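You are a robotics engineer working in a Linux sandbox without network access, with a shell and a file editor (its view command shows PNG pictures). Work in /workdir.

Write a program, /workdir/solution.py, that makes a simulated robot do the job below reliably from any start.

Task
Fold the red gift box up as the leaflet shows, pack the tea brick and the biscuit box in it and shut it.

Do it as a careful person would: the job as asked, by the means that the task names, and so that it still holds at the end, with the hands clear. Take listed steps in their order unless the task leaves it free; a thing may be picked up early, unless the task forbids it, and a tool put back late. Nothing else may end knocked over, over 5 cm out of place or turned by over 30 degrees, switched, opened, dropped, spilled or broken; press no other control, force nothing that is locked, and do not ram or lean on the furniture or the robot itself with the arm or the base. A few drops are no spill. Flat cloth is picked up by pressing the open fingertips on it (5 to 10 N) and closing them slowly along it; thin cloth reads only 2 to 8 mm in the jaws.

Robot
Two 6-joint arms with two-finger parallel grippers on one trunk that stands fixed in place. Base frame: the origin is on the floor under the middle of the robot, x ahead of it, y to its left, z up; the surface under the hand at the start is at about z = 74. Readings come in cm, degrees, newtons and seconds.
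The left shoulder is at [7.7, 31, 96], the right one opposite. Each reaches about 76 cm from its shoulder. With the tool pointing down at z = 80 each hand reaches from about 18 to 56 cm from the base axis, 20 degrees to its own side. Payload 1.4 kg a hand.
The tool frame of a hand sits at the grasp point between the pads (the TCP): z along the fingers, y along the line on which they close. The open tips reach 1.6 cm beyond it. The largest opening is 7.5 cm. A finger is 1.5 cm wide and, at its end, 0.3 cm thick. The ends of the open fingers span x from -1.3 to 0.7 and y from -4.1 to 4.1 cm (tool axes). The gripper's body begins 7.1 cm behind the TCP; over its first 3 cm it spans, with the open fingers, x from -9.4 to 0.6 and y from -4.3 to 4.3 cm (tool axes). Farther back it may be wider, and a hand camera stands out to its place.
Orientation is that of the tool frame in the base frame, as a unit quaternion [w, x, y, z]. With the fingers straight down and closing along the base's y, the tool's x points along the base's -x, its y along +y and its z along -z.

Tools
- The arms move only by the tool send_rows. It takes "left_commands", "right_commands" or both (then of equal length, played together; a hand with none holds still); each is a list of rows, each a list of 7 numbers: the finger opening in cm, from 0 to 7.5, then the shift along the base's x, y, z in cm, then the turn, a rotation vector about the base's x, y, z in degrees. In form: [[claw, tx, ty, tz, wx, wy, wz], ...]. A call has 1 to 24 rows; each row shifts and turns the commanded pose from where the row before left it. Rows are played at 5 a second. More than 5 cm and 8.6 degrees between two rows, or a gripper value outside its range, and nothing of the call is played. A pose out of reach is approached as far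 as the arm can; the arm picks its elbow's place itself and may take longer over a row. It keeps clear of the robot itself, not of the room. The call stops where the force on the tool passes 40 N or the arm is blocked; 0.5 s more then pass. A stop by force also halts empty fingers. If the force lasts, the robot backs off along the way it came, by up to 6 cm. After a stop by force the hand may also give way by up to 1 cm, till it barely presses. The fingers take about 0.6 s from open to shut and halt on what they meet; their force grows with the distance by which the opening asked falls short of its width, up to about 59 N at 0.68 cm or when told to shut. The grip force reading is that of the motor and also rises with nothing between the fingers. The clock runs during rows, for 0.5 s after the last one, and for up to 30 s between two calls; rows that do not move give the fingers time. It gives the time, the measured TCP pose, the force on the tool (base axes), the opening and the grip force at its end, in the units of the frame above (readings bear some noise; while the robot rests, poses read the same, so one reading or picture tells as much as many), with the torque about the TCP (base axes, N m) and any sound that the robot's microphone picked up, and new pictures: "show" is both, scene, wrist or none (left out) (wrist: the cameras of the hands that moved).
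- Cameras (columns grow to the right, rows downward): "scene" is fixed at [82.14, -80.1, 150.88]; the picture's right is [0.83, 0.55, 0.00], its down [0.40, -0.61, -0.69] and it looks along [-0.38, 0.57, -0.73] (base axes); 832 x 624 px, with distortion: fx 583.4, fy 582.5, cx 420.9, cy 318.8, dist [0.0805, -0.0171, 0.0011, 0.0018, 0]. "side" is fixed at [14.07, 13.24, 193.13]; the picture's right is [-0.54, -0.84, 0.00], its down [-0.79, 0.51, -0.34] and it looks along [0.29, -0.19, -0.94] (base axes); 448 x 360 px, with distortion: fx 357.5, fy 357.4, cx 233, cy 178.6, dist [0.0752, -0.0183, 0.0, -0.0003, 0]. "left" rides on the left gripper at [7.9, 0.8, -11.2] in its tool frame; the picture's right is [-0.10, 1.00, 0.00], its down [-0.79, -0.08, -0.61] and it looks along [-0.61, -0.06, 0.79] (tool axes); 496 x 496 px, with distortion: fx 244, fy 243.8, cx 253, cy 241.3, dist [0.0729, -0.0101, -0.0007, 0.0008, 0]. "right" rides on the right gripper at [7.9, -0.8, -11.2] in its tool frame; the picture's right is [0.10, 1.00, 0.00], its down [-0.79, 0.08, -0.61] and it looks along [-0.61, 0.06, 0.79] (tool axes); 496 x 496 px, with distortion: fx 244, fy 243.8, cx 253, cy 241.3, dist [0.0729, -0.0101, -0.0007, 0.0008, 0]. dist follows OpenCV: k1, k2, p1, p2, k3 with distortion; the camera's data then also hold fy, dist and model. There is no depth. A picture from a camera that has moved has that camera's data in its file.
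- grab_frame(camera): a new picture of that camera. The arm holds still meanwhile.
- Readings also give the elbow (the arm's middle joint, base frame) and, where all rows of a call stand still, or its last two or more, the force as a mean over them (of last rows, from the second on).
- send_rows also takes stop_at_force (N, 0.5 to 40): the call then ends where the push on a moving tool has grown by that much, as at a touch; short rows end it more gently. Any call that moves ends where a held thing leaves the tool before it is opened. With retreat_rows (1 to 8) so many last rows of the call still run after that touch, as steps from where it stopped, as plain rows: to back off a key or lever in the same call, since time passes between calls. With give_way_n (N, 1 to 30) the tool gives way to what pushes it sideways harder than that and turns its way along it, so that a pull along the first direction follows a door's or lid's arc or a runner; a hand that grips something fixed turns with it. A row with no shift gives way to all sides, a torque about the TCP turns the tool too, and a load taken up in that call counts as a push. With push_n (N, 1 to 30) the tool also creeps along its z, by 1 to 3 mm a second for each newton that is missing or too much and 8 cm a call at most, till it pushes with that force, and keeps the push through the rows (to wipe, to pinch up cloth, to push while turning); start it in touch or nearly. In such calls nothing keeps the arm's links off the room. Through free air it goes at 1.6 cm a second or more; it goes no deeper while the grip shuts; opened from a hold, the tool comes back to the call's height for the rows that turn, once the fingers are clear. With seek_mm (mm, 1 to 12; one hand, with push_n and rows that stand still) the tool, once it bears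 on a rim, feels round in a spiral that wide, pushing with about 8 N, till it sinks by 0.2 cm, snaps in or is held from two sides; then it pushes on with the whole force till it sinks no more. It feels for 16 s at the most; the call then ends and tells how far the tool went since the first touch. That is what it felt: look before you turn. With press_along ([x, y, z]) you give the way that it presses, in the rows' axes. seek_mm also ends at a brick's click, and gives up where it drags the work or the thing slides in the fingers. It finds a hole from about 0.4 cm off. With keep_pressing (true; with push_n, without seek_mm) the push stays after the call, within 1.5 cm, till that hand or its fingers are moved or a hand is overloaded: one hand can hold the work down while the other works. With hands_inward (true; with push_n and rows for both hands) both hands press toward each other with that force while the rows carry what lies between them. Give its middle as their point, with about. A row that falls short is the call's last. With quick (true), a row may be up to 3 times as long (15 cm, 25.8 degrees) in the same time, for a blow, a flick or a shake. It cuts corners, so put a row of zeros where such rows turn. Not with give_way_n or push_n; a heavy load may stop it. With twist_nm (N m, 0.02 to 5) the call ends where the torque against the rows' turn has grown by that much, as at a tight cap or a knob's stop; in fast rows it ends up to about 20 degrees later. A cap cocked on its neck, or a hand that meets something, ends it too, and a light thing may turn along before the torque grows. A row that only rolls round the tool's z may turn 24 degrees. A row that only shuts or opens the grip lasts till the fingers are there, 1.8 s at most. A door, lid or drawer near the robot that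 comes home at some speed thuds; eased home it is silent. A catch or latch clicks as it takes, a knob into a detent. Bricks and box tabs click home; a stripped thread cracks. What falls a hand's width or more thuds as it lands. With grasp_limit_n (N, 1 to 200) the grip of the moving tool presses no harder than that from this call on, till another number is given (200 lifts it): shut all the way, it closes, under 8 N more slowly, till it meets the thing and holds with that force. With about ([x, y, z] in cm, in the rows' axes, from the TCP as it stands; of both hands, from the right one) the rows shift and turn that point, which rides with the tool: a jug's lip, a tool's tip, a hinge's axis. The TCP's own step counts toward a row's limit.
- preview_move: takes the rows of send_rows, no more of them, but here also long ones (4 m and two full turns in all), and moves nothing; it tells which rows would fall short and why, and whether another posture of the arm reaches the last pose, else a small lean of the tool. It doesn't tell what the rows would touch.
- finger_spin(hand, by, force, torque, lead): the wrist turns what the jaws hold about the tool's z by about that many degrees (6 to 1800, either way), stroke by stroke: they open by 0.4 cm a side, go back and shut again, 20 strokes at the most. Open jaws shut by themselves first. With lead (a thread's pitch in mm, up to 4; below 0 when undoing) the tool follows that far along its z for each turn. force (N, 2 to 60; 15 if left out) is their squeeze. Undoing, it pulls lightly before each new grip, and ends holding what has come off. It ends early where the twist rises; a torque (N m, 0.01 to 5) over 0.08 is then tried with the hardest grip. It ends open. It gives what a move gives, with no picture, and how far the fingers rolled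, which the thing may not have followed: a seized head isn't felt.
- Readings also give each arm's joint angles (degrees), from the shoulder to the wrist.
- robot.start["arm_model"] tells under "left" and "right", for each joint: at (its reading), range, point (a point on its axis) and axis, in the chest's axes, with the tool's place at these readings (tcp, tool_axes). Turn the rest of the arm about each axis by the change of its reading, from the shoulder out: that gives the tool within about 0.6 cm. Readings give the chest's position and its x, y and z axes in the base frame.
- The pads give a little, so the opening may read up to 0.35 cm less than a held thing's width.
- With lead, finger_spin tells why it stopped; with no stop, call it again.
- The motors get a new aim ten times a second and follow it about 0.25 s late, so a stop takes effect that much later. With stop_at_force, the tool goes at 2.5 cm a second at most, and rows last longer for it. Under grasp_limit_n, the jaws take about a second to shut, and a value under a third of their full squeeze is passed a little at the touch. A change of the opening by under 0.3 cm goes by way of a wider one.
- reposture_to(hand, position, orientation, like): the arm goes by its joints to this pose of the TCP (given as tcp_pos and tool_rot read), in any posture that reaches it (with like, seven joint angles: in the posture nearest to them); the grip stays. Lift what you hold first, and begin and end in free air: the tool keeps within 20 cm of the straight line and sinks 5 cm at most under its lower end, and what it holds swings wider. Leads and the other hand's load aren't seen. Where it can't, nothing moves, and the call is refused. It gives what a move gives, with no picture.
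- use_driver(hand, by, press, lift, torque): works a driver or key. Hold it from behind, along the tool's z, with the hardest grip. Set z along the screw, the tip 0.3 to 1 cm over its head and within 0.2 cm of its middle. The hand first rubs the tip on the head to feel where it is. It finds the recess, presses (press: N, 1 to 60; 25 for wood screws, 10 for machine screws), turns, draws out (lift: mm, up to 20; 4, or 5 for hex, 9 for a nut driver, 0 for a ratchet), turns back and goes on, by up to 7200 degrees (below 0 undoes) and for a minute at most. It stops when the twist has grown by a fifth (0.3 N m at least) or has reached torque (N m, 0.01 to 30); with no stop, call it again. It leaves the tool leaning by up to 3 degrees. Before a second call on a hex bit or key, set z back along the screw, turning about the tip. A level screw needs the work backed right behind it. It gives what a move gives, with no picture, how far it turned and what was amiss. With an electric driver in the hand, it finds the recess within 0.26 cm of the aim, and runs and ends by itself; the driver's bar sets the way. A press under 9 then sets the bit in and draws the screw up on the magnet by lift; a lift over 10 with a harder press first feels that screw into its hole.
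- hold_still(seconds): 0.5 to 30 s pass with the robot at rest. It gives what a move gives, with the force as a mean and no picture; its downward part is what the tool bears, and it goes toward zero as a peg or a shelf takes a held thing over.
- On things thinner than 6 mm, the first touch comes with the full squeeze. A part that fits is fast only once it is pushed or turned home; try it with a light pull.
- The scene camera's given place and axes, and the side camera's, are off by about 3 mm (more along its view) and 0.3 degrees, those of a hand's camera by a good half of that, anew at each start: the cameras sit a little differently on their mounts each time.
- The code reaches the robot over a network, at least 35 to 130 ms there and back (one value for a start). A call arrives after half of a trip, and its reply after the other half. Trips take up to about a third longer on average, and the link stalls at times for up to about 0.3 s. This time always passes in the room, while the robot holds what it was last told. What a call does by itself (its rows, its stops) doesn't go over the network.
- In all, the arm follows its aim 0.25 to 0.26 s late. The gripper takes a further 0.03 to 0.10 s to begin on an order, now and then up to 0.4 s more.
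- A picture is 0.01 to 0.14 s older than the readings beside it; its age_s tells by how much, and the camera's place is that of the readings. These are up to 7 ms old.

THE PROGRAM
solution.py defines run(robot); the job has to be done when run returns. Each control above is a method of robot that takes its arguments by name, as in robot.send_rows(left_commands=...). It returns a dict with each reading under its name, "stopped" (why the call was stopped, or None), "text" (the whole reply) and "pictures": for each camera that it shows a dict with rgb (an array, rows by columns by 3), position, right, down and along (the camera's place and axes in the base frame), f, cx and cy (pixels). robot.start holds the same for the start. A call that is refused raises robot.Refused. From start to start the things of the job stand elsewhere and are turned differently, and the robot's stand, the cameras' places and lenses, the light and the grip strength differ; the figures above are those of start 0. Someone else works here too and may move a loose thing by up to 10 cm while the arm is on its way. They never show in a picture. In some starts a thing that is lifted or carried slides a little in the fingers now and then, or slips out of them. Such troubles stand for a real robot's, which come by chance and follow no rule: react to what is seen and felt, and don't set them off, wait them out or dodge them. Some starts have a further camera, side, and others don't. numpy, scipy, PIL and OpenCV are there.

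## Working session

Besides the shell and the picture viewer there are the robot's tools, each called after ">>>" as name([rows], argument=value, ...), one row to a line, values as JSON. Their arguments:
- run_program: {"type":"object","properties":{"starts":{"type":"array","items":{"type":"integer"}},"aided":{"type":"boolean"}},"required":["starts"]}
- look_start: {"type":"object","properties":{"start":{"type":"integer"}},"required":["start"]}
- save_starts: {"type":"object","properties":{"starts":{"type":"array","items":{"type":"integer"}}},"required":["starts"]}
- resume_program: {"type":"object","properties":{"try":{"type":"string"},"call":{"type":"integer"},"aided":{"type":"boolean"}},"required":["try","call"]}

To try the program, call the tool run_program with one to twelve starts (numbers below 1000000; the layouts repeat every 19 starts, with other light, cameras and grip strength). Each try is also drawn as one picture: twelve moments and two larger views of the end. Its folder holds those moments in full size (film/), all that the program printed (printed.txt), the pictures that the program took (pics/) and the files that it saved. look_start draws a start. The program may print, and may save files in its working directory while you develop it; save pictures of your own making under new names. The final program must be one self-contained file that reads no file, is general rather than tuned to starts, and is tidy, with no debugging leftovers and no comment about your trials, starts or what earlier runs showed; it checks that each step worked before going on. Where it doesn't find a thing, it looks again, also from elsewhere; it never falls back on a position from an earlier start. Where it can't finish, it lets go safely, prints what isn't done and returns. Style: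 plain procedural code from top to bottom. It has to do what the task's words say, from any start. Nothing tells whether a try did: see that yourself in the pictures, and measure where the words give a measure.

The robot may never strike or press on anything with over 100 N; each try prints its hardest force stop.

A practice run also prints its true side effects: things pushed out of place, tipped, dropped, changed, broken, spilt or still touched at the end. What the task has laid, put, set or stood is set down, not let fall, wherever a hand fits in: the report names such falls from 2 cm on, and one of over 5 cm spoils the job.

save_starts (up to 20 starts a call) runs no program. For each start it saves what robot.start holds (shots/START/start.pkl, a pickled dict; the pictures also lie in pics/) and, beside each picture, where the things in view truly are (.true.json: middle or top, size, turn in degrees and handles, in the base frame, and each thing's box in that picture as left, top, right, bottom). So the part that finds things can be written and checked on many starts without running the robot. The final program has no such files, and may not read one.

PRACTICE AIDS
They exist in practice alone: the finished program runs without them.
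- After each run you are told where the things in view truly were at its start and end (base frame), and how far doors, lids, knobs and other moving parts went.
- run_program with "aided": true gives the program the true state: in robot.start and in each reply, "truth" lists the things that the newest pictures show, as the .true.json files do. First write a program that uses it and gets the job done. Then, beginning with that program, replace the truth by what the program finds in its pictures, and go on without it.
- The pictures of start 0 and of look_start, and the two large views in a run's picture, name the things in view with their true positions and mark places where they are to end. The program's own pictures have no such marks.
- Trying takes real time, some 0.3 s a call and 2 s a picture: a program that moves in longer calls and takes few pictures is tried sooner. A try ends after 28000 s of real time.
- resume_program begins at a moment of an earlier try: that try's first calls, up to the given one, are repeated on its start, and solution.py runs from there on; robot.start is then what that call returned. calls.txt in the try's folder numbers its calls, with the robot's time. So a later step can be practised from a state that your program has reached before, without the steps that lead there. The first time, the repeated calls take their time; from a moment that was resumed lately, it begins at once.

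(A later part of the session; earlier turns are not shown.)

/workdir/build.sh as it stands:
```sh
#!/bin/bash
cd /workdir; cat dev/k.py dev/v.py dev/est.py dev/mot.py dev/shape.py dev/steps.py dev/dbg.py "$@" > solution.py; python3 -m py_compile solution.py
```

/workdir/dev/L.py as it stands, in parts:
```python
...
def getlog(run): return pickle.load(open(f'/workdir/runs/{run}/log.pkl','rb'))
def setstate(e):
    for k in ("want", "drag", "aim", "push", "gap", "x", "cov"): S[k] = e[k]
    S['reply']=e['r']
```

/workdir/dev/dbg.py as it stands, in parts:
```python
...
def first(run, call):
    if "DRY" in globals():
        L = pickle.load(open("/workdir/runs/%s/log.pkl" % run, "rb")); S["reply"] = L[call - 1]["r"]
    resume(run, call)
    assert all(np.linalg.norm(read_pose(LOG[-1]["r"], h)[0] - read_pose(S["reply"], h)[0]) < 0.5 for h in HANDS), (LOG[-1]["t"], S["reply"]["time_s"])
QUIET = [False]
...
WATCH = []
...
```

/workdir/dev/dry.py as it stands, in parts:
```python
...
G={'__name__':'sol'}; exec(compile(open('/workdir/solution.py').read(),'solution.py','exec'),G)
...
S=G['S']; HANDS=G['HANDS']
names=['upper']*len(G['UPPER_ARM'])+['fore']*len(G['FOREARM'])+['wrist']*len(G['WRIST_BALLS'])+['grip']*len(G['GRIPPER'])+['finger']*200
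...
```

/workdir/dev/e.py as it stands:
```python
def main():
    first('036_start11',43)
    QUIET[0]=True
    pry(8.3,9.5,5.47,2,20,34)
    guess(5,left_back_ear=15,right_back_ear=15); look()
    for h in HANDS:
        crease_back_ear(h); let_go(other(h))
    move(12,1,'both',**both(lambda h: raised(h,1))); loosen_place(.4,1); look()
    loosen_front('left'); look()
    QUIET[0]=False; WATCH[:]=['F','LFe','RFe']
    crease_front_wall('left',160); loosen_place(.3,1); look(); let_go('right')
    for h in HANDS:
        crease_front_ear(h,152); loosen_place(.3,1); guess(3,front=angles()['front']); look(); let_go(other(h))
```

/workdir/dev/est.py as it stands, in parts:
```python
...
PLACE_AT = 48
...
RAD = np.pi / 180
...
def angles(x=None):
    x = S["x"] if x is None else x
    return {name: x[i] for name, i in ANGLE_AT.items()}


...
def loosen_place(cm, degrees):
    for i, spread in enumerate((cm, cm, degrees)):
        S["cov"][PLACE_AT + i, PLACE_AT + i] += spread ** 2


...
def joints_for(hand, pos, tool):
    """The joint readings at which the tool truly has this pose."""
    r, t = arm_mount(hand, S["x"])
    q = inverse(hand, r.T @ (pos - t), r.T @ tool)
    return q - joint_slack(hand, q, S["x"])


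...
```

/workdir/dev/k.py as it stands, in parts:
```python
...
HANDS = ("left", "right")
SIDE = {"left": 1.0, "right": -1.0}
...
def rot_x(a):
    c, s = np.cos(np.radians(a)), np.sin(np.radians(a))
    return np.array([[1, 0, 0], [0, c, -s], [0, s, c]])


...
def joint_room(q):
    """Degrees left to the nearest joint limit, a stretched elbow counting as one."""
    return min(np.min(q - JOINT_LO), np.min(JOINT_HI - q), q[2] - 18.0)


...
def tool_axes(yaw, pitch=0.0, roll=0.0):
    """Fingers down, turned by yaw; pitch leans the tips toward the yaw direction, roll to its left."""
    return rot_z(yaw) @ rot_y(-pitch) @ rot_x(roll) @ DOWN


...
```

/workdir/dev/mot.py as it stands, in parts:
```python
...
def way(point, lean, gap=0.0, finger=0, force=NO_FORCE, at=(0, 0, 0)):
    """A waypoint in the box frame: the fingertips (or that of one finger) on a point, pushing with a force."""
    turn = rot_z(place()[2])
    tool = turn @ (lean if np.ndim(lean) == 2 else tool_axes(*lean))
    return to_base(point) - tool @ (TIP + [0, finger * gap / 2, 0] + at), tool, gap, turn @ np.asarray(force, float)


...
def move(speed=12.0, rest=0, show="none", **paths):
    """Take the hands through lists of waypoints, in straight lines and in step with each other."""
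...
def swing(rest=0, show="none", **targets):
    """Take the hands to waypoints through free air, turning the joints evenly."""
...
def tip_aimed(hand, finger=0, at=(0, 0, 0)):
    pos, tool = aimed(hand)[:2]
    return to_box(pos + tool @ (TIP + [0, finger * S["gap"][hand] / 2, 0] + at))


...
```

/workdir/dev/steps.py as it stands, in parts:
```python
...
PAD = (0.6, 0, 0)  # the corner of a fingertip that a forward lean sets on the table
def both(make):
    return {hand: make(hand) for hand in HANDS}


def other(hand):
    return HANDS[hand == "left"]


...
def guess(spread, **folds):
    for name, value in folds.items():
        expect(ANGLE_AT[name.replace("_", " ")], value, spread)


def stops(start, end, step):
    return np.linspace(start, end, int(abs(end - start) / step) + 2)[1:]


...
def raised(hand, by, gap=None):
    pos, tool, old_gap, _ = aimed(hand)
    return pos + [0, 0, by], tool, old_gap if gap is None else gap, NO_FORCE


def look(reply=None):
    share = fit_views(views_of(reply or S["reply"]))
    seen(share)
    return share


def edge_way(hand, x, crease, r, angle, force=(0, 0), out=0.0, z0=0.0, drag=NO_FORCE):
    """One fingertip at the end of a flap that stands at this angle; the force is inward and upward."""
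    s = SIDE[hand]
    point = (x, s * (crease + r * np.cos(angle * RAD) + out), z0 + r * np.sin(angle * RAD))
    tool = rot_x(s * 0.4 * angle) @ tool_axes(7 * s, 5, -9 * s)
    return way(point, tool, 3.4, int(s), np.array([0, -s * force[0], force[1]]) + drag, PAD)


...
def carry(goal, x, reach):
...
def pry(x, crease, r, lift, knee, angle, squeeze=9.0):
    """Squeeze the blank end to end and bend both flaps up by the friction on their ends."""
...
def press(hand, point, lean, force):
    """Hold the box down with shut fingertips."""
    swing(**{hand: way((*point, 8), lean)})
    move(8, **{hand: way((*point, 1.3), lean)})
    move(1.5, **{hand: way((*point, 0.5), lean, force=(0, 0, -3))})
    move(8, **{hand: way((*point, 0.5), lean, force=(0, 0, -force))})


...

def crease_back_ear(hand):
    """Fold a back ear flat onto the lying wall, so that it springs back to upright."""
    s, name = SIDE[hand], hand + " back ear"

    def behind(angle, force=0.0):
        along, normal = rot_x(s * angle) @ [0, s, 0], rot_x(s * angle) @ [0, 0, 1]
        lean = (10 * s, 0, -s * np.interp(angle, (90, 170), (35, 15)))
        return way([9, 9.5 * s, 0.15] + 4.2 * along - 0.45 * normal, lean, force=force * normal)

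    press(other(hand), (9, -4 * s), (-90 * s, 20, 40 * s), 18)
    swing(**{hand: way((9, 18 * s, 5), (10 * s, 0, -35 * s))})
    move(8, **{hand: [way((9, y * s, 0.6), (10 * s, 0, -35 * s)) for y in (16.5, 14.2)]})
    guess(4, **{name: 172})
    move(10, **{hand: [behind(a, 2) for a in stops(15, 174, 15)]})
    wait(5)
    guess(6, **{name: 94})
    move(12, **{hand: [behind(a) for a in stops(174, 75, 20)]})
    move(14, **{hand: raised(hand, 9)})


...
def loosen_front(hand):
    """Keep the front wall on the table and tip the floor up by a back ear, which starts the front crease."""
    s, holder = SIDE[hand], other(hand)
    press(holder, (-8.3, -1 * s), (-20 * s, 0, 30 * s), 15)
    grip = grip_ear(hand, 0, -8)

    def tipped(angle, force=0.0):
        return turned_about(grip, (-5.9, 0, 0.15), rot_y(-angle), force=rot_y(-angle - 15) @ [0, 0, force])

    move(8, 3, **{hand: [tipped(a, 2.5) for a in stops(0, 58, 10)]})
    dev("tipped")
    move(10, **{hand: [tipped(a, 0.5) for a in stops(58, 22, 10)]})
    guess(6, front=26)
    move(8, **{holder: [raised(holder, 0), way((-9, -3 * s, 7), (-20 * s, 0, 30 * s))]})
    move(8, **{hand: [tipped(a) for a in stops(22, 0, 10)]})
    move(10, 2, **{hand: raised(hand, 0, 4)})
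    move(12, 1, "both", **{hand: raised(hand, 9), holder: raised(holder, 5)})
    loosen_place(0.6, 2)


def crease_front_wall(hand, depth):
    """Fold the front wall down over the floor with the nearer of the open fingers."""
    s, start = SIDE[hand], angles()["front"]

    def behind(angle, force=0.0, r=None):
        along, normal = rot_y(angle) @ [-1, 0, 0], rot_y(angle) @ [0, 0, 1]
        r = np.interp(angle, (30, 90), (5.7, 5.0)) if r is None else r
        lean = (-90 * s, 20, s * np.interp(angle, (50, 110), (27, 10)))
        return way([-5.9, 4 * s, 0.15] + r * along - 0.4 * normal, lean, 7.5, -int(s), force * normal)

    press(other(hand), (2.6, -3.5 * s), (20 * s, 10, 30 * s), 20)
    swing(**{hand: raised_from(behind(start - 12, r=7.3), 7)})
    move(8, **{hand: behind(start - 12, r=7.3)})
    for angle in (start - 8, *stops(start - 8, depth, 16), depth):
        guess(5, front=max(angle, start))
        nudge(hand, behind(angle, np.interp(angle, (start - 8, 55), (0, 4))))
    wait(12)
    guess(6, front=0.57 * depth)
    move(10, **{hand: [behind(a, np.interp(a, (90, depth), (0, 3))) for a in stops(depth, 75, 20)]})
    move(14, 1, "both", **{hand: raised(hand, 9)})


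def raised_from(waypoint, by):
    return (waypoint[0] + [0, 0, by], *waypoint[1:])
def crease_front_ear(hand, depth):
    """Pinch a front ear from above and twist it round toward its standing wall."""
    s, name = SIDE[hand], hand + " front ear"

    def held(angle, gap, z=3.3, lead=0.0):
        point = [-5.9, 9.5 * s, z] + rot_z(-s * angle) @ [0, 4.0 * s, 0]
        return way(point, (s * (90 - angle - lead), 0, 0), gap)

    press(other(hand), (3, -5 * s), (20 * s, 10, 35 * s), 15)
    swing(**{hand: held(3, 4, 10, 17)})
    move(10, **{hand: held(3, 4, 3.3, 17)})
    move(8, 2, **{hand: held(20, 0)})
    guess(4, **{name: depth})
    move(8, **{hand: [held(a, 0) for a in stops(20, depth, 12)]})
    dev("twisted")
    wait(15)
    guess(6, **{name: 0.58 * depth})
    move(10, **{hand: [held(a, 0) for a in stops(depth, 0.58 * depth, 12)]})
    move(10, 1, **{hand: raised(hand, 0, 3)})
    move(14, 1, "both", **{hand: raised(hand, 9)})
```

```bash
cd /workdir && cat dev/dbg.py dev/dry.py dev/L.py dev/q.py
```

```text
import pickle, time
np.set_printoptions(suppress=True, precision=2, linewidth=200)
LOG = []
SHORT = {"front wall": "F", "back wall": "B", "lid": "lid", "tuck flap": "tuck", "left front ear": "LFe", "left back ear": "LBe",
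         "right front ear": "RFe", "right back ear": "RBe", "left outer wall": "Lo", "left wall top": "Lt", "left inner wall": "Li",
         "right outer wall": "Ro", "right wall top": "Rt", "right inner wall": "Ri", "left lid wing": "Lw", "right lid wing": "Rw"}
def truth(reply=None):
    return {t["name"].replace("red gift box ", ""): t for t in (reply or S["reply"]).get("truth", [])}
def tstr(reply=None):
    T = truth(reply); b = T.get("red gift box"); out = ""
    if b: out = "box %s %.0f t%s" % (b["centre"], b["yaw"] + 90, b.get("tilt"))
    return out + " " + " ".join("%s=%.0f" % (SHORT[k], T[k]["now"]) for k in SHORT if k in T and abs(T[k]["now"]) > 1)
def note(reply, tracks):
    LOG.append(dict(t=reply["time_s"], want={h: S["want"][h].copy() for h in HANDS}, drag={h: S["drag"][h].copy() for h in HANDS},
                    aim=dict(S["aim"]), push=dict(S["push"]), gap=dict(S["gap"]), x=S["x"].copy(), cov=S["cov"].copy(), r=reply))
    for k in reply:
        if any(w in k for w in ("leant", "sound", "heard", "click")): print("   !", k, reply[k])
def say(tag, *hands):
    r = S["reply"]
    print("#%d %s" % (len(LOG), tag), " ".join("%s %s d%s F%s" % (h[0].upper(), tip_now(h), tip_now(h) - tip_aimed(h), np.round(r.get(h + "_mean force", r[h + "_ft_force"]), 0)) for h in hands), tstr())
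def dump():
    pickle.dump(LOG, open("log.pkl", "wb"))
def resume(run, call):
    L = pickle.load(open("/workdir/runs/%s/log.pkl" % run, "rb"))
    e = [l for l in L if abs(l["t"] - S["reply"]["time_s"]) < 0.3][-1] if call is None else L[call - 1]
    for k in ("want", "drag", "aim", "push", "gap", "x", "cov"): S[k] = e[k]
    LOG.extend(L[:L.index(e) + 1] if call is None else L[:call])
def run(robot):
    begin(robot)
    try:
        main()
    except Trouble as e:
        print("TROUBLE", e)
    finally:
        dump()
def calibrate_dev():
    b = truth()["red gift box"]
    S["x"][PLACE_AT:PLACE_AT + 3] = [*b["centre"][:2], b["yaw"] + 90]
    fit_views([v for v in views_of(S["reply"]) if v["name"] not in HANDS])
    c = np.array([place()[0], place()[1], TABLE_Z])
    for h in HANDS:
        s = SIDE[h]
        for d, o in (((-4, 10, 20), (-40, 5, 0)), ((-8, 4, 12), (0, 10, -15)), ((0, 5, 10), (-100, 10, 15)), ((-4, 10, 20), (-50, 20, 10))):
            swing(rest=1, show="wrist", **{h: (c + np.array(d) * [1, s, 1], tool_axes(o[0] * s, o[1], o[2] * s), 0.0)})
            print(h, "%.2f" % fit_views(views_of(S["reply"])), place(), end="; ")
        swing(**{h: (np.array([30, 30 * s, 96.0]), tool_axes(-30 * s, 10), 0.0)})
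    print("\n", S["x"][:18], "\n", S["x"][18:36])
def sync_place(off):
    b = truth()["red gift box"]
    S["x"][PLACE_AT:PLACE_AT + 2] = np.array(b["centre"][:2]) + off
def place_offset():
    return place()[:2] - np.array(truth()["red gift box"]["centre"][:2])
def fine():
    return ' '.join('%s=%.1f' % (SHORT[k], t['now']) for k, t in truth().items() if k in SHORT and abs(t['now']) > .15)
def rep(tag, h, finger=0):
    r = S["reply"]; b = truth().get("red gift box")
    print("#%d" % len(LOG), tag, tip_now(h, finger), "d", tip_now(h, finger) - tip_aimed(h, finger), "F", np.round(rot_z(-place()[2]) @ r[h + "_ft_force"], 0), fine(), b and (b["centre"], b["yaw"] + 90))
def seen(share):
    if LOG: LOG[-1].update(x=S["x"].copy(), cov=S["cov"].copy())
    T = truth(); a = angles(); b = T.get("red gift box")
    full = {"front": "front wall", "back": "back wall", "lid": "lid", "tuck": "tuck flap"}
    for h in HANDS:
        full.update({h + " " + k: h + " " + v for k, v in (("front ear", "front ear"), ("back ear", "back ear"), ("outer", "outer wall"), ("top", "wall top"), ("inner", "inner wall"), ("wing", "lid wing"))})
    out = ["%s %.0f/%s" % (SHORT[full[n]], a[n], "%.0f" % T[full[n]]["now"] if full[n] in T else "?") for n in a
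           if abs(a[n]) > 2.5 or (full[n] in T and abs(T[full[n]]["now"]) > 2.5)]
    print("#%d look %.2f" % (len(LOG), share), np.round(place(), 1), b and (b["centre"][:2], b["yaw"] + 90, b.get("tilt")), " ".join(out))
def first(run, call):
    if "DRY" in globals():
        L = pickle.load(open("/workdir/runs/%s/log.pkl" % run, "rb")); S["reply"] = L[call - 1]["r"]
    resume(run, call)
    assert all(np.linalg.norm(read_pose(LOG[-1]["r"], h)[0] - read_pose(S["reply"], h)[0]) < 0.5 for h in HANDS), (LOG[-1]["t"], S["reply"]["time_s"])
QUIET = [False]
def trace(h):
    if not QUIET[0]: print("   %s" % h[0], np.round(tip_aimed(h), 1), np.round(tip_now(h) - tip_aimed(h), 1), np.round(rot_z(-place()[2]) @ S["push"][h]), " ".join("%s=%.0f" % (SHORT[k], t["now"]) for k, t in truth().items() if k in SHORT and (not WATCH or SHORT[k] in WATCH) and abs(t["now"]) > 1))
WATCH = []
def dev(tag, *v):
    if not QUIET[0] or tag != "pry": print("  ", tag, *np.round(v, 1), " ".join("%s=%.0f" % (SHORT[k], t["now"]) for k, t in truth().items() if k in SHORT and (not WATCH or SHORT[k] in WATCH) and abs(t["now"]) > 1), (truth().get("red gift box") or {}).get("tilt") or "")
# kinematic dry run of solution.py: python3 dev/dry.py [start]
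import cv2,sys,pickle,numpy as np,os,json,glob,io,contextlib
sys.path.insert(0,'/workdir/dev'); import common
os.makedirs('/tmp/dry',exist_ok=True); os.chdir('/tmp/dry')
G={'__name__':'sol'}; exec(compile(open('/workdir/solution.py').read(),'solution.py','exec'),G)
st=int(sys.argv[1]) if len(sys.argv)>1 else 18
S=G['S']; HANDS=G['HANDS']
names=['upper']*len(G['UPPER_ARM'])+['fore']*len(G['FOREARM'])+['wrist']*len(G['WRIST_BALLS'])+['grip']*len(G['GRIPPER'])+['finger']*200
class Mock:
    class Refused(Exception): pass
    def __init__(s):
        s.start=common.load(st); s.start['truth']=list(common.truth(st).values()); s.n=0; s.cmd=None
    def hold_still(s,seconds):
        r=dict(S['reply']); r['time_s']+=seconds; return r
    def send_rows(s,show='none',**k):
        rows={h:np.array(k.get(h+'_commands',[])) for h in HANDS}; n=max(len(v) for v in rows.values())
        if s.cmd is None: s.cmd=AIM0
        for i in range(n):
            B=[]
            for h in HANDS:
                p,t=s.cmd[h]
                if len(rows[h]): s.cmd[h]=p,t=p+rows[h][i,1:4],G['turned'](rows[h][i,4:])@t
                q=G['inverse'](h,p,t); B.append(G['arm_balls'](h,q,rows[h][i,0] if len(rows[h]) else S['gap'][h]))
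                if G['joint_room'](q)<-1.5: W['CMDLIM',SRC[0]]=(-9,h,np.round(q))
            d=np.linalg.norm(B[0][:,None,:3]-B[1][None,:,:3],axis=2)-B[0][:,None,3]-B[1][None,:,3]
            u,v=np.unravel_index(d.argmin(),d.shape)
            if d.min()<2.0: W['CMD',SRC[0]]=min(W.get(('CMD',SRC[0]),(99,)),(round(d.min(),1),names[u],names[v],i))
        s.n+=1; r=dict(S['reply']); r['pictures']={}; r['stopped']=None
        for h in HANDS:
            q=S['want'][h]; p,t=G['forward'](h,q); x,y,z,w=G['Rot'].from_matrix(t).as_quat()
            r[h+'_tcp_pos']=p; r[h+'_tool_rot']=[w,x,y,z]; r[h+'_joint angles']=np.insert(q,2,0); r[h+'_finger_gap']=S['gap'][h]
        r['time_s']+=0.6+0.2*len(k.get('left_commands',k.get('right_commands')))
        return r
play0=G['play']; W={}; SRC=['']; AIM0={}
def play(tracks,*a,**k):
    n=len(next(iter(tracks.values()))); worst=(99,); low=(99,); beam=(99,)
    for i in range(n):
        B=[]
        for h in HANDS:
            q,g=tracks[h][i][:2] if h in tracks else (S['want'][h],S['gap'][h])
            b=G['arm_balls'](h,q+G['joint_slack'](h,q,S['x']),g); R,t=G['arm_mount'](h,S['x']); b[:,:3]=b[:,:3]@R.T+t; B.append(b)
            z=b[:,2]-b[:,3]-74; j=z.argmin(); nf=names.index('finger')
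            j=z[:nf].argmin(); low=min(low,(round(z[j],1),h,names[j],i))
            w=names.index('wrist'); d=np.hypot(np.maximum(b[w:,0]-16,0),np.maximum(b[w:,2]-84,0))-b[w:,3]; beam=min(beam,(round(d.min(),1),h,names[w+d.argmin()],i))
        d=np.linalg.norm(B[0][:,None,:3]-B[1][None,:,:3],axis=2)-B[0][:,None,3]-B[1][None,:,3]
        u,v=np.unravel_index(d.argmin(),d.shape); worst=min(worst,(round(d.min(),1),names[u],names[v],i))
    card=(99,)
    fr=G['panel_frames'](G['place'](),G['angles']())
    for h,b in zip(HANDS,B):
        if h not in tracks: continue
        tcp,tool=G['true_chain'](h,tracks[h][-1][0],S['x'])[2:]; far=np.nonzero(((b[:,:3]-tcp)@tool[:,2]<-1.5))[0]
        for nm,(R,t) in fr.items():
            loc=(b[far,:3]-t)@R; poly=np.array(G['PANELS'][nm][3],np.float32)
            for j in np.nonzero(abs(loc[:,2])<b[far,3]+1.5)[0]:
                o=max(0,-cv2.pointPolygonTest(poly,(float(loc[j,0]),float(loc[j,1])),True)); d=np.hypot(o,loc[j,2])-b[far[j],3]-.15
                if names[far[j]]=='finger' and tracks[h][-1][1]<0.1 and 'ear' in nm: continue
                card=min(card,(round(d,1),h,names[far[j]],nm,round(G['angles']().get(nm,0))))
    line=sys._getframe(2).f_lineno; src=open('/workdir/solution.py').read().split('\n')[line-1].strip()[:70]
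    SRC[0]=src
    if not AIM0: AIM0.update(S['aim'])
    for tag,v,lim in (('ARMS',worst,2.5),('TABLE',low,1.0),('BEAM',beam,3.0),('CARD',card,0.8)):
        if v[0]<lim: W[tag,src]=min(W.get((tag,src),(99,)),(*v,'of',n))
    return play0(tracks,*a,**k)
G['play']=play
G['fit_views']=lambda views,**k:1.0
G['DRY']=True
m=Mock(); buf=io.StringIO()
with contextlib.redirect_stdout(buf): G['run'](m)
for l in buf.getvalue().split('\n'):
    if 'TROUBLE' in l or '-v' in sys.argv: print(l)
print('dry calls',m.n,'time',round(S['reply']['time_s']))
for (tag,src),v in sorted(W.items(),key=lambda kv:kv[1][0])[:10]: print(tag,*v,'|',src)
import sys; sys.path.insert(0,'/workdir/dev')
for f in ('k','v','est','mot','shape','steps','dbg'): exec(open(f'/workdir/dev/{f}.py').read())
from common import load,montage,loadpic
def getlog(run): return pickle.load(open(f'/workdir/runs/{run}/log.pkl','rb'))
def setstate(e):
    for k in ("want", "drag", "aim", "push", "gap", "x", "cov"): S[k] = e[k]
    S['reply']=e['r']
exec(open('/workdir/dev/L.py').read())
L=getlog(sys.argv[1]); e=L[int(sys.argv[2])-1 if len(sys.argv)>2 else -1]; setstate(e)
for h in HANDS: print(h,[np.round(tip_now(h,f),1) for f in (-1,1)],np.round(rot_z(-place()[2])@e['r'][h+'_ft_force']),e['r'][h+'_finger_gap'])
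print(tstr())
```

```bash
cd /workdir && ls runs | tail -5 && ls runs/036_start11 runs/036_start11/film start0/pics && cat runs/036_start11/printed.txt | tail -20
```

```text
032_start11
033_start11
034_start11
035_start11
036_start11
runs/036_start11:
calls.txt
film
film.png
log.pkl
pics
printed.txt
solution.py

runs/036_start11/film:
00_69s.png
01_69s.png
02_71s.png
03_71s.png
04_77s.png
05_77s.png
06_83s.png
07_83s.png
08_88s.png
09_88s.png
10_88s.png
11_88s.png

start0/pics:
000_left.json
000_left.png
000_right.json
000_right.png
000_scene.json
000_scene.png
000_side.json
000_side.png
#30 look 0.74 [36.1  9.7  1.1] ([36.2, 9.7], 1.0, 0) 
  pry [7.4 9.4] [ 22.9 -23. ] [ 1.  7. -1.] [ 1. -8. -2.] Li=0.5 Ri=1.2 Lt=0.8 Rt=1.5 Lo=2.8 Ro=2.7
  pry [15.9 18.4] [ 22.8 -22.8] [-1.  8.  0.] [ 1. -7. -1.] Li=4.8 Ri=6.3 Lt=5.1 Rt=6.5 Lo=2.9 Ro=2.1
  pry [25.6 26.9] [ 22.5 -22.4] [-3.  8.  1.] [-3. -8.  2.] Li=10.9 Ri=12.1 Lt=11.0 Rt=12.3 Ro=1.1 Lo=1.7 LBe=0.2
  pry [33.4 34.6] [ 22.  -21.9] [-1.  7. -0.] [ -2. -10.   2.] Li=16.3 Ri=18.4 Lt=16.8 Rt=16.2 LBe=0.2
  pry [41.9 43.4] [ 21.4 -21.3] [-0.  8.  2.] [-2. -8.  3.] Li=24.3 Ri=27.4 Lt=17.8 Rt=16.8 LBe=0.2
  pry [48.8 47.2] [ 20.8 -20.9] [-1.  7.  3.] [-1. -8.  5.] Ri=31.8 Li=32.4 Rt=16.8 Lt=17.8 LBe=0.2
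#43 look 0.80 [36.6  9.4  0.6] ([36.7, 9.5], 1.0, 0) Lt 17/4 Li 0/12 Rt 13/3 Ri -0/11
```

View /workdir/start0/pics/000_scene.png

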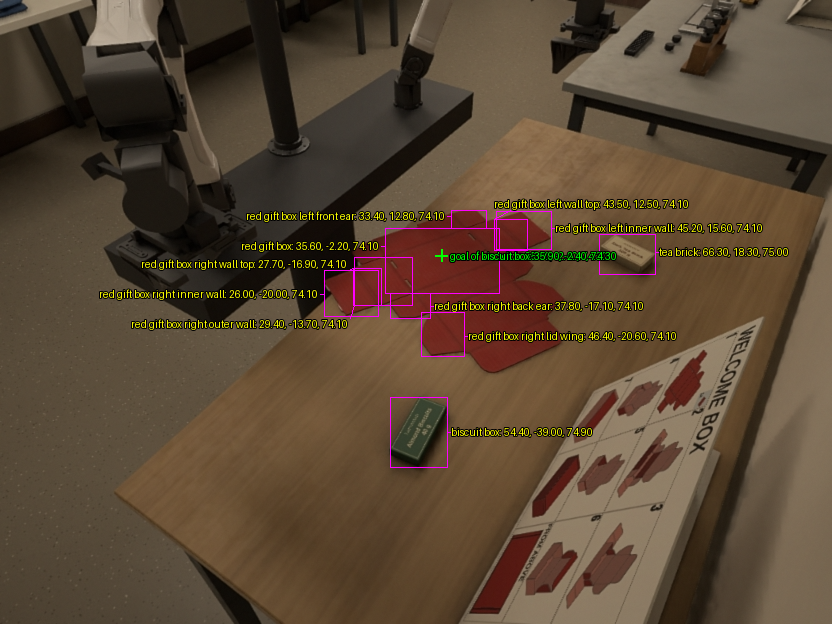

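```bash
cd /workdir && sed -i 's/press(other(hand), (9, -4 \* s), (-90 \* s, 20, 40 \* s), 18)/press(other(hand), (9, -4 * s), (-20 * s, 20, 35 * s), 18)/' dev/steps.py && ./build.sh dev/e.py && time python3 dev/dry.py 11
```

```text
dry calls 90 time 296
ARMS -0.1 finger grip 0 of 1 | move(speed, **{hand: (*waypoint[:3], waypoint[3] + extra)})
CARD -0.0 right grip right back ear 94 of 3 | move(1.5, **{hand: way((*point, 0.5), lean, force=(0, 0, -3))})
CARD -0.0 right grip right back ear 94 of 3 | move(8, **{hand: way((*point, 0.5), lean, force=(0, 0, -force))})
CARD 0.1 left finger front 91 of 24 | move(8, **{hand: [held(a, 0) for a in stops(20, depth, 12)]})
ARMS 0.4 finger grip 0 of 5 | move(10, **{hand: [behind(a, np.interp(a, (90, depth), (0, 3))) for a 
CARD 0.6 right grip right back ear 94 of 5 | move(8, **{hand: way((*point, 1.3), lean)})
BEAM 0.8 left grip 4 of 5 | move(8, **{hand: behind(start - 12, r=7.3)})
BEAM 1.2 right grip 2 of 3 | move(1.5, **{hand: way((*point, 0.5), lean, force=(0, 0, -3))})
BEAM 1.2 right grip 0 of 2 | move(8, **{hand: way((*point, 0.5), lean, force=(0, 0, -force))})
BEAM 1.2 right grip 0 of 9 | swing(**{hand: on_ear(9, 4)})
real	0m6.051s
user	0m5.246s
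sys	0m0.742s
```

```bash
cd /workdir && python3 - <<'E'
import re
s=open('dev/steps.py').read()
s=s.replace("press(other(hand), (2.6, -3.5 * s), (20 * s, 10, 30 * s), 20)","press(other(hand), (2.6, -4 * s), (20 * s, 12, 25 * s), 22)")
s=s.replace("lean = (-90 * s, 20, s * np.interp(angle, (50, 110), (27, 10)))","lean = (-90 * s, 30, s * np.interp(angle, (50, 110), (25, 10)))")
s=s.replace("[-5.9, 4 * s, 0.15] + r * along","[-5.9, 4.5 * s, 0.15] + r * along")
s=s.replace("press(other(hand), (3, -5 * s), (20 * s, 10, 35 * s), 15)","press(other(hand), (2.6, -4 * s), (20 * s, 12, 25 * s), 15)")
open('dev/steps.py','w').write(s)
s=open('dev/e.py').read()
s=s.replace("    pry(8.3","    carry(np.array([38.7,11.5,0]),8.3,14.97); look()\n    pry(8.3")
open('dev/e.py','w').write(s)
E
./build.sh dev/e.py && python3 dev/dry.py 11
```

```text
dry calls 97 time 304
CMD -0.1 wrist wrist 23 | move(8, **{hand: [held(a, 0) for a in stops(20, depth, 12)]})
CMD -0.1 wrist wrist 0 | move(10, **{hand: [held(a, 0) for a in stops(depth, 0.58 * depth, 12)]
CARD 0.1 left grip left back ear 94 of 3 | move(1.5, **{hand: way((*point, 0.5), lean, force=(0, 0, -3))})
CARD 0.1 left grip left back ear 94 of 3 | move(8, **{hand: way((*point, 0.5), lean, force=(0, 0, -force))})
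CARD 0.1 left finger front 91 of 24 | move(8, **{hand: [held(a, 0) for a in stops(20, depth, 12)]})
ARMS 0.9 grip grip 18 of 24 | move(8, **{hand: [held(a, 0) for a in stops(20, depth, 12)]})
ARMS 0.9 grip grip 4 of 12 | move(10, **{hand: [held(a, 0) for a in stops(depth, 0.58 * depth, 12)]
ARMS 1.8 finger wrist 4 of 16 | swing(**{hand: raised_from(behind(start - 12, r=7.3), 7)})
ARMS 2.2 finger grip 0 of 1 | move(speed, **{hand: (*waypoint[:3], waypoint[3] + extra)})
BEAM 2.7 right grip 2 of 3 | move(1.5, **{hand: way((*point, 0.5), lean, force=(0, 0, -3))})
```

```bash
cd /workdir && python3 - <<'E'
s=open('dev/steps.py').read()
s=s.replace("press(other(hand), (2.6, -4 * s), (20 * s, 12, 25 * s), 15)","press(other(hand), (-0.5, -7.5 * s), (20 * s, 12, 25 * s), 15)")
s=s.replace("press(other(hand), (2.6, -4 * s), (20 * s, 12, 25 * s), 22)","press(other(hand), (2.6, -4.5 * s), (20 * s, 14, 25 * s), 22)")
s=s.replace("press(holder, (-8.3, -1 * s), (-20 * s, 0, 30 * s), 15)","press(holder, (-8.1, -1 * s), (-20 * s, -2, 30 * s), 15)")
open('dev/steps.py','w').write(s)
E
./build.sh dev/e.py && python3 dev/dry.py 11
```

```text
dry calls 97 time 304
CARD 0.1 left grip left back ear 94 of 3 | move(1.5, **{hand: way((*point, 0.5), lean, force=(0, 0, -3))})
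CARD 0.1 left grip left back ear 94 of 3 | move(8, **{hand: way((*point, 0.5), lean, force=(0, 0, -force))})
CARD 0.1 left finger front 91 of 24 | move(8, **{hand: [held(a, 0) for a in stops(20, depth, 12)]})
ARMS 2.2 grip grip 21 of 24 | move(8, **{hand: [held(a, 0) for a in stops(20, depth, 12)]})
ARMS 2.2 grip grip 1 of 12 | move(10, **{hand: [held(a, 0) for a in stops(depth, 0.58 * depth, 12)]
ARMS 2.4 finger wrist 4 of 16 | swing(**{hand: raised_from(behind(start - 12, r=7.3), 7)})
```

```bash
cd /workdir && python3 - <<'E'
s=open('dev/dry.py').read()
s=s.replace("G['play']=play\n","""G['play']=play
HOLD=[]; press0=G['press']; play1=play
def press(hand,point,lean,force,*a,**k):
    press0(hand,point,lean,force,*a,**k); HOLD.append(dict(hand=hand,point=point,lean=lean,force=force,q=S['want'][hand].copy(),x=S['x'].copy(),B=[],fr=[G['panel_frames'](G['place'](),G['angles']())]))
def play2(tracks,*a,**k):
    if HOLD and np.allclose(HOLD[-1]['q'],S['want'][HOLD[-1]['hand']]) and HOLD[-1]['hand'] not in tracks:
        for h,tr in tracks.items():
            for q,g,f in tr[::-4]: HOLD[-1]['B'].append(true_balls(h,q,g))
        HOLD[-1]['fr'].append(G['panel_frames'](G['place'](),G['angles']()))
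    return play1(tracks,*a,**k)
def true_balls(h,q,g):
    b=G['arm_balls'](h,q+G['joint_slack'](h,q,S['x']),g); R,t=G['arm_mount'](h,S['x']); b[:,:3]=b[:,:3]@R.T+t; return b
def card_points(fr):
    out=[]
    for nm,(R,t) in fr.items():
        poly=np.array(G['PANELS'][nm][3],np.float32); lo,hi=poly.min(0),poly.max(0)
        g=[(x,y,0) for x in np.linspace(lo[0],hi[0],int((hi[0]-lo[0])/1)+2) for y in np.linspace(lo[1],hi[1],int((hi[1]-lo[1])/1)+2) if cv2.pointPolygonTest(poly,(float(x),float(y)),True)>-.05]
        p=np.array(g)@R.T+t; out.append(p[p[:,2]>74.6])
    return np.vstack(out)
def search():
    from scipy.spatial import cKDTree
    for H in HOLD:
        S['x']=H['x']; h=H['hand']; B=np.unique(np.round(np.vstack(H['B'])*2)/2,axis=0); trees=[(r,cKDTree(B[B[:,3]==r,:3])) for r in np.unique(B[:,3])]
        ct=cKDTree(np.vstack([card_points(f) for f in H['fr'][::2]]+[[[0,0,0]]])); res=[]; w=names.index('wrist'); nf=names.index('finger')
        def score(lean):
            wp=G['way']((*H['point'],.5),lean); q=G['joints_for'](h,*wp[:2]); room=G['joint_room'](q)
            if room<5: return None
            b=true_balls(h,q,0); far=(b[:,:3]-wp[0])@wp[1][:,2]<-1.5
            arms=min((t.query(b[:,:3])[0]-r-b[:,3]).min() for r,t in trees); card=(ct.query(b[far,:3])[0]-b[far,3]).min()
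            beam=(np.hypot(np.maximum(b[w:,0]-16,0),np.maximum(b[w:,2]-84,0))-b[w:,3]).min(); tab=(b[:nf,2]-b[:nf,3]-74).min()
            tilt=np.degrees(np.arccos(-wp[1][2,2]))
            return (round(min(arms-3,(card-1.2)*1.5,beam-3.2,tab-1.5,2)-tilt/60,2),lean,np.round([arms,card,beam,tab,room],1))
        for yaw in range(-150,151,15):
            for p in range(-30,41,10):
                for r in range(-40,41,10):
                    v=score((yaw,p,r)) if np.hypot(p,r)<46 else None
                    if v: res.append(v)
        res.sort(key=lambda v:-v[0]); print(h,H['point'],'now',score(H['lean']),'\\n    best',*res[:2])
if '-h' in sys.argv: G['press']=press; G['play']=play2
""")
s+="if '-h' in sys.argv: search()\n"
open('dev/dry.py','w').write(s)
E
time python3 dev/dry.py 11 -h | tail -12
```

```text
right (9, -4.0) now (np.float64(1.34), (-20.0, 20, 35.0), array([ 7. ,  3.5, 15.9,  4.6, 63.9])) 
    best (np.float64(1.76), (-45, -10, 10), array([ 5.5,  2.8, 24.3,  5.9, 21.1])) (np.float64(1.67), (-30, 0, 20), array([ 5.5,  3.7, 20.3,  5.9, 44. ]))
left (9, 4.0) now (np.float64(-3.41), (20.0, 20, -35.0), array([ 7. , -0.6, 15.9,  4.6, 54.7])) 
    best (np.float64(0.26), (-120, 0, 40), array([ 4.8,  1.8, 14.1,  2.9, 24.4])) (np.float64(0.21), (-135, -10, 30), array([ 4.3,  1.7, 16.4,  3.6,  6.2]))
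right (-8.1, -1.0) now (np.float64(-0.3), (-20.0, -2, 30.0), array([ 6.4,  7.2,  3.4,  4.3, 43.2])) 
    best (np.float64(1.63), (-45, -20, 10), array([ 5.5,  4.8, 10.2,  4.2, 21.1])) (np.float64(1.63), (-45, -10, 20), array([ 5.2,  7.4,  6.4,  5. , 17.1]))
right (2.6, -4.5) now (np.float64(-0.73), (20.0, 14, 25.0), array([ 2.7,  1.2, 14.7,  5.9, 61.4])) 
    best (np.float64(-0.79), (90, 40, 0), array([ 3.1,  1.1, 18.9,  3.6, 58.8])) (np.float64(-0.87), (105, 40, -10), array([ 2.9,  1.1, 18.1,  3.4, 58.5]))
right (-0.5, -7.5) now (np.float64(-1.59), (20.0, 12, 25.0), array([ 2.4,  0.4, 12. ,  5.9, 68.3])) 
    best (np.float64(0.88), (-30, -10, 30), array([ 6.1,  2.1, 11.8,  3.6, 45.2])) (np.float64(0.61), (0, 20, 40), array([ 4.9,  2.1,  8.6,  3.9, 56.2]))
left (-0.5, 7.5) now (np.float64(-3.03), (-20.0, 12, -25.0), array([ 2.4, -0.5, 12. ,  5.9, 60.2])) 
    best (np.float64(-1.26), (105, -10, 30), array([ 2.8,  0.7, 19.5,  3.6, 15.8])) (np.float64(-1.31), (105, -10, 40), array([ 4.5,  0.8, 21.2,  2.1, 11.2]))
real	0m17.883s
user	0m17.901s
sys	0m0.137s
```

```bash
cd /workdir && python3 - <<'E'
s=open('dev/steps.py').read()
s=s.replace("press(other(hand), (9, -4 * s), (-20 * s, 20, 35 * s), 18)","press(other(hand), (9, -4 * s), (-35 * s, -5, 12 * s), 18)")
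s=s.replace("press(other(hand), (-0.5, -7.5 * s), (20 * s, 12, 25 * s), 15)","press(other(hand), (1.5, -6 * s), (-30 * s, -10, 15 * s), 15)")
s=s.replace("press(holder, (-8.1, -1 * s), (-20 * s, -2, 30 * s), 15)","press(holder, (-8.3, -1 * s), (-35 * s, -10, 22 * s), 15)")
s=s.replace("(-20 * s, 0, 30 * s))]})","(-35 * s, -10, 22 * s))]})")
open('dev/steps.py','w').write(s)
E
./build.sh dev/e.py; python3 dev/dry.py 11 -h | sed 's/np.float64//g; s/array//g'
```

```text
TROUBLE a pose lies out of the right arm's reach [36. 76. 13. 78. 82. 73.]
dry calls 27 time 132
right (9, -4.0) now ((1.65), (-35.0, -5, 12.0), ([ 4.9,  3.6, 22.5,  6.5, 19.9])) 
    best ((1.76), (-45, -10, 10), ([ 5.5,  2.8, 24.3,  5.9, 21.1])) ((1.67), (-30, 0, 20), ([ 5.5,  3.7, 20.3,  5.9, 44. ]))
```

```bash
cd /workdir && sed -i 's/(9, -4 \* s), (-35 \* s, -5, 12 \* s), 18/(9, -3.5 * s), (-30 * s, 5, 17 * s), 18/' dev/steps.py; ./build.sh dev/e.py; python3 dev/dry.py 11 -h | sed 's/np.float64//g; s/array//g'
```

```text
dry calls 97 time 303
CARD 0.1 left finger front 91 of 24 | return play(tracks, show)
CMD 0.2 grip grip 4 | return play({hand: [(q, targets[hand][2], NO_FORCE) for q in track[1:]
ARMS 0.6 grip grip 4 of 5 | return play({hand: [(q, targets[hand][2], NO_FORCE) for q in track[1:]
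ARMS 1.3 grip grip 0 of 5 | return play(tracks, show)
CMD 1.7 grip grip 23 | return play(tracks, show)
right (9, -3.5) now ((0.78), (-30.0, 5, 17.0), ([ 4.1,  4.7, 19.6,  6.6, 40.2])) 
    best ((1.74), (-45, -10, 10), ([ 5. ,  3. , 24.3,  5.9, 18.2])) ((1.63), (-30, -10, 20), ([ 5.7,  3.1, 22.5,  5. , 31.5]))
left (9, 3.5) now ((-1.42), (30.0, 5, -17.0), ([ 4.1,  0.4, 19.6,  6.6, 66.8])) 
    best ((0.7), (-120, 0, 40), ([ 4.4,  2.3, 14.1,  2.9, 25.1])) ((0.44), (-135, -10, 30), ([ 4. ,  2.2, 16.4,  3.6,  6.9]))
right (-8.3, -1.0) now ((1.6), (-35.0, -10, 22.0), ([ 5.8,  7. ,  5.9,  4.7, 27.5])) 
    best ((1.63), (-45, -20, 10), ([ 5.6,  5. , 10.1,  4.2, 20.9])) ((1.63), (-45, -10, 20), ([ 5.1,  7.5,  6.3,  5. , 16.9]))
right (2.6, -4.5) now ((-0.73), (20.0, 14, 25.0), ([ 2.7,  1.2, 14.7,  5.9, 61.4])) 
    best ((-0.79), (90, 40, 0), ([ 3.1,  1.1, 18.9,  3.6, 58.8])) ((-0.87), (105, 40, -10), ([ 2.9,  1.1, 18.1,  3.4, 58.5]))
right (1.5, -6.0) now ((-2.96), (-30.0, -10, 15.0), ([ 1.4, -0.6, 15.9,  5.5, 47.8])) 
    best ((-0.41), (-30, 10, 40), ([ 4. ,  1.4,  9. ,  3.6, 48.2])) ((-0.43), (-45, -20, 30), ([ 3.2,  1.5, 15.2,  2.2, 27. ]))
left (1.5, 6.0) now ((-2.98), (30.0, -10, -15.0), ([ 1.4, -0.6, 15.9,  5.5, 57.5])) 
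    best ((-1.23), (105, -30, 20), ([ 2.4,  0.8, 19. ,  1.6, 23.3])) ((-1.34), (-30, 20, -30), ([ 2.3,  0.8, 15.2,  5.2, 53.2]))
```

```bash
cd /workdir && sed -i 's/(9, -3.5 \* s), (-30 \* s, 5, 17 \* s), 18/(9, -3 * s), (-30 * s, 3, 17 * s), 18/; s/(1.5, -6 \* s), (-30 \* s, -10, 15 \* s), 15/(0, -13 * s), (10 * s, 5, 15 * s), 15/' dev/steps.py; ./build.sh dev/e.py; python3 dev/dry.py 11 -h | sed 's/np.float64//g; s/array//g' | grep -v best;  python3 dev/dry.py 11
```

```text
dry calls 97 time 303
CMD -0.2 grip grip 4 | return play({hand: [(q, targets[hand][2], NO_FORCE) for q in track[1:]
ARMS 0.1 grip grip 4 of 5 | return play({hand: [(q, targets[hand][2], NO_FORCE) for q in track[1:]
CARD 0.1 left finger front 91 of 24 | return play(tracks, show)
ARMS 0.9 grip grip 0 of 5 | return play(tracks, show)
CMD 1.7 grip grip 0 | return play(tracks, show)
right (9, -3.0) now ((0.44), (-30.0, 3, 17.0), ([ 3.7,  4.8, 20. ,  6.5, 36.4])) 
left (9, 3.0) now ((-0.91), (30.0, 3, -17.0), ([ 3.7,  0.8, 20. ,  6.5, 64.3])) 
right (-8.3, -1.0) now ((1.6), (-35.0, -10, 22.0), ([ 5.8,  7. ,  5.9,  4.7, 27.5])) 
right (2.6, -4.5) now ((-0.73), (20.0, 14, 25.0), ([ 2.7,  1.2, 14.7,  5.9, 61.4])) 
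right (0, -13.0) now ((1.7), (10.0, 5, 15.0), ([ 6.5,  2.5, 12.2,  6.9, 59.4])) 
left (0, 13.0) now ((1.7), (-10.0, 5, -15.0), ([ 6.5,  2.5, 12.1,  6.9, 60. ])) 
dry calls 97 time 303
CMD -0.2 grip grip 4 | swing(**{hand: way((*point, 8), lean)})
ARMS 0.1 grip grip 4 of 5 | swing(**{hand: way((*point, 8), lean)})
CARD 0.1 left finger front 91 of 24 | move(8, **{hand: [held(a, 0) for a in stops(20, depth, 12)]})
ARMS 0.9 grip grip 0 of 5 | move(8, **{hand: way((*point, 1.3), lean)})
CMD 1.7 grip grip 0 | move(8, **{hand: way((*point, 1.3), lean)})
ARMS 2.4 finger wrist 4 of 16 | swing(**{hand: raised_from(behind(start - 12, r=7.3), 7)})
```

```bash
cd /workdir && python3 - <<'E'
s=open('dev/steps.py').read()
s=s.replace('''def crease_back_ear(hand):''','''def aside(hand, gap=0.0):
    return way((-1, 20 * SIDE[hand], 14), (-45 * SIDE[hand], 8, 0), gap)


def step_back(cm=0.5, degrees=1.5):
    """Lift both hands off, take them aside and see how the box stands."""
    move(14, **both(lambda h: [raised(h, 0), raised(h, max(0.0, 9.5 - tip_aimed(h)[2]))]))
    swing(1, "both", **both(aside))
    loosen_place(cm, degrees)
    return look()


def crease_back_ear(hand):''')
s=s.replace('''    move(12, **{hand: [behind(a) for a in stops(174, 75, 20)]})
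    move(14, **{hand: raised(hand, 9)})
''','''    move(12, **{hand: [behind(a) for a in stops(174, 75, 20)]})
    step_back()
''')
s=s.replace('''    move(12, 1, "both", **{hand: raised(hand, 9), holder: raised(holder, 5)})
    loosen_place(0.6, 2)
''','''    step_back()
''')
s=s.replace('''    move(14, 1, "both", **{hand: raised(hand, 9)})


def raised_from''','''    step_back()


def raised_from''')
s=s.replace('''    move(10, 1, **{hand: raised(hand, 0, 3)})
    move(14, 1, "both", **{hand: raised(hand, 9)})
''','''    move(10, 1, **{hand: raised(hand, 0, 3)})
    guess(3, front=angles()["front"])
    step_back()
''')
open('dev/steps.py','w').write(s)
open('dev/e.py','w').write('''def main():
    first('036_start11',43)
    QUIET[0]=True
    carry(np.array([38.7,11.5,0]),8.3,14.97); look()
    pry(8.3,9.5,5.47,2,20,34)
    guess(5,left_back_ear=15,right_back_ear=15); look()
    for h in HANDS:
        crease_back_ear(h)
    loosen_front('left')
    QUIET[0]=False; WATCH[:]=['F','LFe','RFe']
    crease_front_wall('left',160)
    for h in HANDS:
        crease_front_ear(h,152)
''')
E
./build.sh dev/e.py; python3 dev/dry.py 11
```

```text
dry calls 96 time 313
CARD 0.1 left finger front 91 of 24 | move(8, **{hand: [held(a, 0) for a in stops(20, depth, 12)]})
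```

>>> resume_program(try="036_start11", call=43, aided=true)

```text
start 11: the program ran to its end; ended at 107 s after 14 calls; force stops 0; side effects: gift box right back ear is still touched; gift box left back ear is still touched; picture: runs/037_start11/film.png
truly, at the start (base frame, cm): red gift box middle [37.1, 5.5, 74.1], turned -77.0 degrees; tea brick middle [39.8, 43.6, 75.0], turned 19.0 degrees; red gift box inside top [37.5, 5.6, 74.3], turned -77.0 degrees; biscuit box middle [48.0, -23.2, 74.9], turned -136.0 degrees; red gift box left inner wall middle [32.4, 25.1, 74.1], turned to 0.0 degrees (shut 90.0, open 0.0); red gift box left wall top middle [33.2, 21.7, 74.1], turned to 0.0 degrees (shut 90.0, open 0.0); red gift box right inner wall middle [41.7, -14.2, 74.1], turned to 0.0 degrees (shut 90.0, open 0.0); red gift box left outer wall middle [34.1, 18.2, 74.1], turned to -0.0 degrees (shut 90.0, open 0.0); red gift box left front ear middle [25.5, 15.2, 74.1], turned to -0.0 degrees (shut 90.0, open 0.0); red gift box right wall top middle [40.9, -10.8, 74.1], turned to 0.0 degrees (shut 90.0, open 0.0); red gift box right front ear middle [31.1, -8.4, 74.1], turned to -0.0 degrees (shut 90.0, open 0.0); red gift box left back ear middle [43.1, 19.4, 74.1], turned to 0.0 degrees (shut 90.0, open 0.0)
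truly, at the end (base frame, cm): red gift box middle [39.4, 11.3, 74.1], turned -88.0 degrees; tea brick middle [44.9, 45.8, 75.0], turned 0.0 degrees; red gift box inside top [39.8, 11.3, 74.3], turned -88.0 degrees; biscuit box middle [45.0, -42.6, 74.9], turned -180.0 degrees; red gift box left back ear middle [48.1, 23.4, 75.2], turned to 24.3 degrees (shut 90.0, open 0.0); red gift box right back ear middle [48.8, -0.3, 75.3], turned to 25.6 degrees (shut 90.0, open 0.0); red gift box left outer wall middle [39.0, 24.4, 74.2], turned to 0.0 degrees (shut 90.0, open 0.0); red gift box right outer wall middle [39.8, -1.8, 74.2], turned to 0.0 degrees (shut 90.0, open 0.0); red gift box left wall top middle [38.9, 28.0, 74.2], turned to 4.3 degrees (shut 90.0, open 0.0); red gift box right wall top middle [39.9, -5.4, 74.2], turned to 3.2 degrees (shut 90.0, open 0.0); red gift box left lid wing middle [57.3, 22.9, 74.2], turned to 0.1 degrees (shut 90.0, open 0.0); red gift box right lid wing middle [57.9, 0.7, 74.2], turned to 0.1 degrees (shut 90.0, open 0.0); red gift box left inner wall middle [38.9, 31.4, 75.1], turned to 11.7 degrees (shut 90.0, open 0.0); red gift box right inner wall middle [40.0, -8.8, 75.0], turned to 11.0 degrees (shut 90.0, open 0.0); red gift box back wall middle [48.6, 11.5, 74.1], turned to -0.0 degrees (shut 90.0, open 0.0); red gift box lid middle [57.6, 11.8, 74.2], turned to 0.0 degrees (shut 90.0, open 0.0)
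truly, parts that move: red gift box left inner wall turns from 90 (shut) to 0 (open) degrees: 0 at the start, 0 to 32.4 on the way, 11.7 at the end; red gift box left wall top turns from 90 (shut) to 0 (open) degrees: 0 at the start, 0 to 17.8 on the way, 4.3 at the end; red gift box right inner wall turns from 90 (shut) to 0 (open) degrees: 0 at the start, 0 to 31.4 on the way, 11 at the end; red gift box left outer wall turns from 90 (shut) to 0 (open) degrees: -0 at the start, -0.1 to 2.7 on the way, 0 at the end; red gift box left front ear turns from 90 (shut) to 0 (open) degrees: -0 at the start, -0 to -0 on the way, 0 at the end; red gift box right wall top turns from 90 (shut) to 0 (open) degrees: 0 at the start, 0 to 16.8 on the way, 3.2 at the end; red gift box right front ear turns from 90 (shut) to 0 (open) degrees: -0 at the start, -0 to -0 on the way, 0 at the end; red gift box left back ear turns from 90 (shut) to 0 (open) degrees: 0 at the start, -0.2 to 24.3 on the way, 24.3 at the end
#50 look 0.75 [39.2 11.4  0.7] ([39.2, 11.5], 1.0, 0) Lt 17/4 Li 0/12 Rt 13/3 Ri -0/11
TROUBLE a pose lies out of the right arm's reach [35. 80. 18. 77. 98. 40.]
```

```bash
cd /workdir && python3 - <<'E'
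exec(open('/workdir/dev/L.py').read())
L=getlog('037_start11'); setstate(L[49])
for x in (37.5,38.2,39.2):
  S['x'][PLACE_AT]=x
  for p in (5,10,14):
    out=[]
    for a in (0,25,40,55):
        s=-1; point=(8.3,s*(9.5+5.47*np.cos(a*RAD)),5.47*np.sin(a*RAD))
        w=way(point,rot_x(s*.4*a)@tool_axes(7*s,p,-9*s),3.4,-1,at=PAD)
        out.append(round(joint_room(joints_for('right',*w[:2]))))
    w=raised_from(w,6); out.append(round(joint_room(joints_for('right',*w[:2]))))
    print(x,p,out)
E
grep -c . runs/037_start11/calls.txt; sed -n 44,60p runs/037_start11/calls.txt | cut -c1-100
```

```text
37.5 5 [45, 28, 6, -5, -5]
37.5 10 [53, 37, 24, -5, -5]
37.5 14 [59, 43, 32, 12, -5]
38.2 5 [43, 26, -5, -5, -5]
38.2 10 [52, 35, 21, -5, -5]
38.2 14 [58, 42, 30, 0, -5]
39.2 5 [40, 18, -5, -5, -5]
39.2 10 [50, 32, 11, -5, -5]
39.2 14 [56, 40, 26, -5, -5]
57
44 89.7 s send_rows
45 90.9 s send_rows
46 92.3 s send_rows
47 93.2 s send_rows
48 95.0 s send_rows
49 96.0 s send_rows
50 97.5 s send_rows
51 98.9 s send_rows
52 100.0 s send_rows
53 101.4 s send_rows
54 103.0 s send_rows
55 104.1 s send_rows
56 105.3 s send_rows
57 106.5 s send_rows
```

```bash
cd /workdir && sed -i 's/tool_axes(7 \* s, 5, -9 \* s)/tool_axes(7 * s, 7 + 0.3 * angle, -9 * s)/' dev/steps.py && sed -i "s/first('036_start11',43)/first('037_start11',50)/; /carry(np/d" dev/e.py && ./build.sh dev/e.py; python3 dev/dry.py 11
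```

```text
dry calls 90 time 314
CARD 0.1 left finger front 91 of 24 | move(8, **{hand: [held(a, 0) for a in stops(20, depth, 12)]})
CMD 1.0 grip grip 0 | move(3, 1, **both(lambda h: edge(h, asked[h], load(got[h]))))
```

```bash
cd /workdir && sed -i 's/rot_x(s \* 0.4 \* angle) @ tool_axes(7 \* s, 7 + 0.3 \* angle/rot_x(s * 0.33 * angle) @ tool_axes(7 * s, 7 + 0.22 * angle/' dev/steps.py && ./build.sh dev/e.py; python3 dev/dry.py 11
```

```text
dry calls 90 time 314
CARD 0.1 left finger front 91 of 24 | move(8, **{hand: [held(a, 0) for a in stops(20, depth, 12)]})
```

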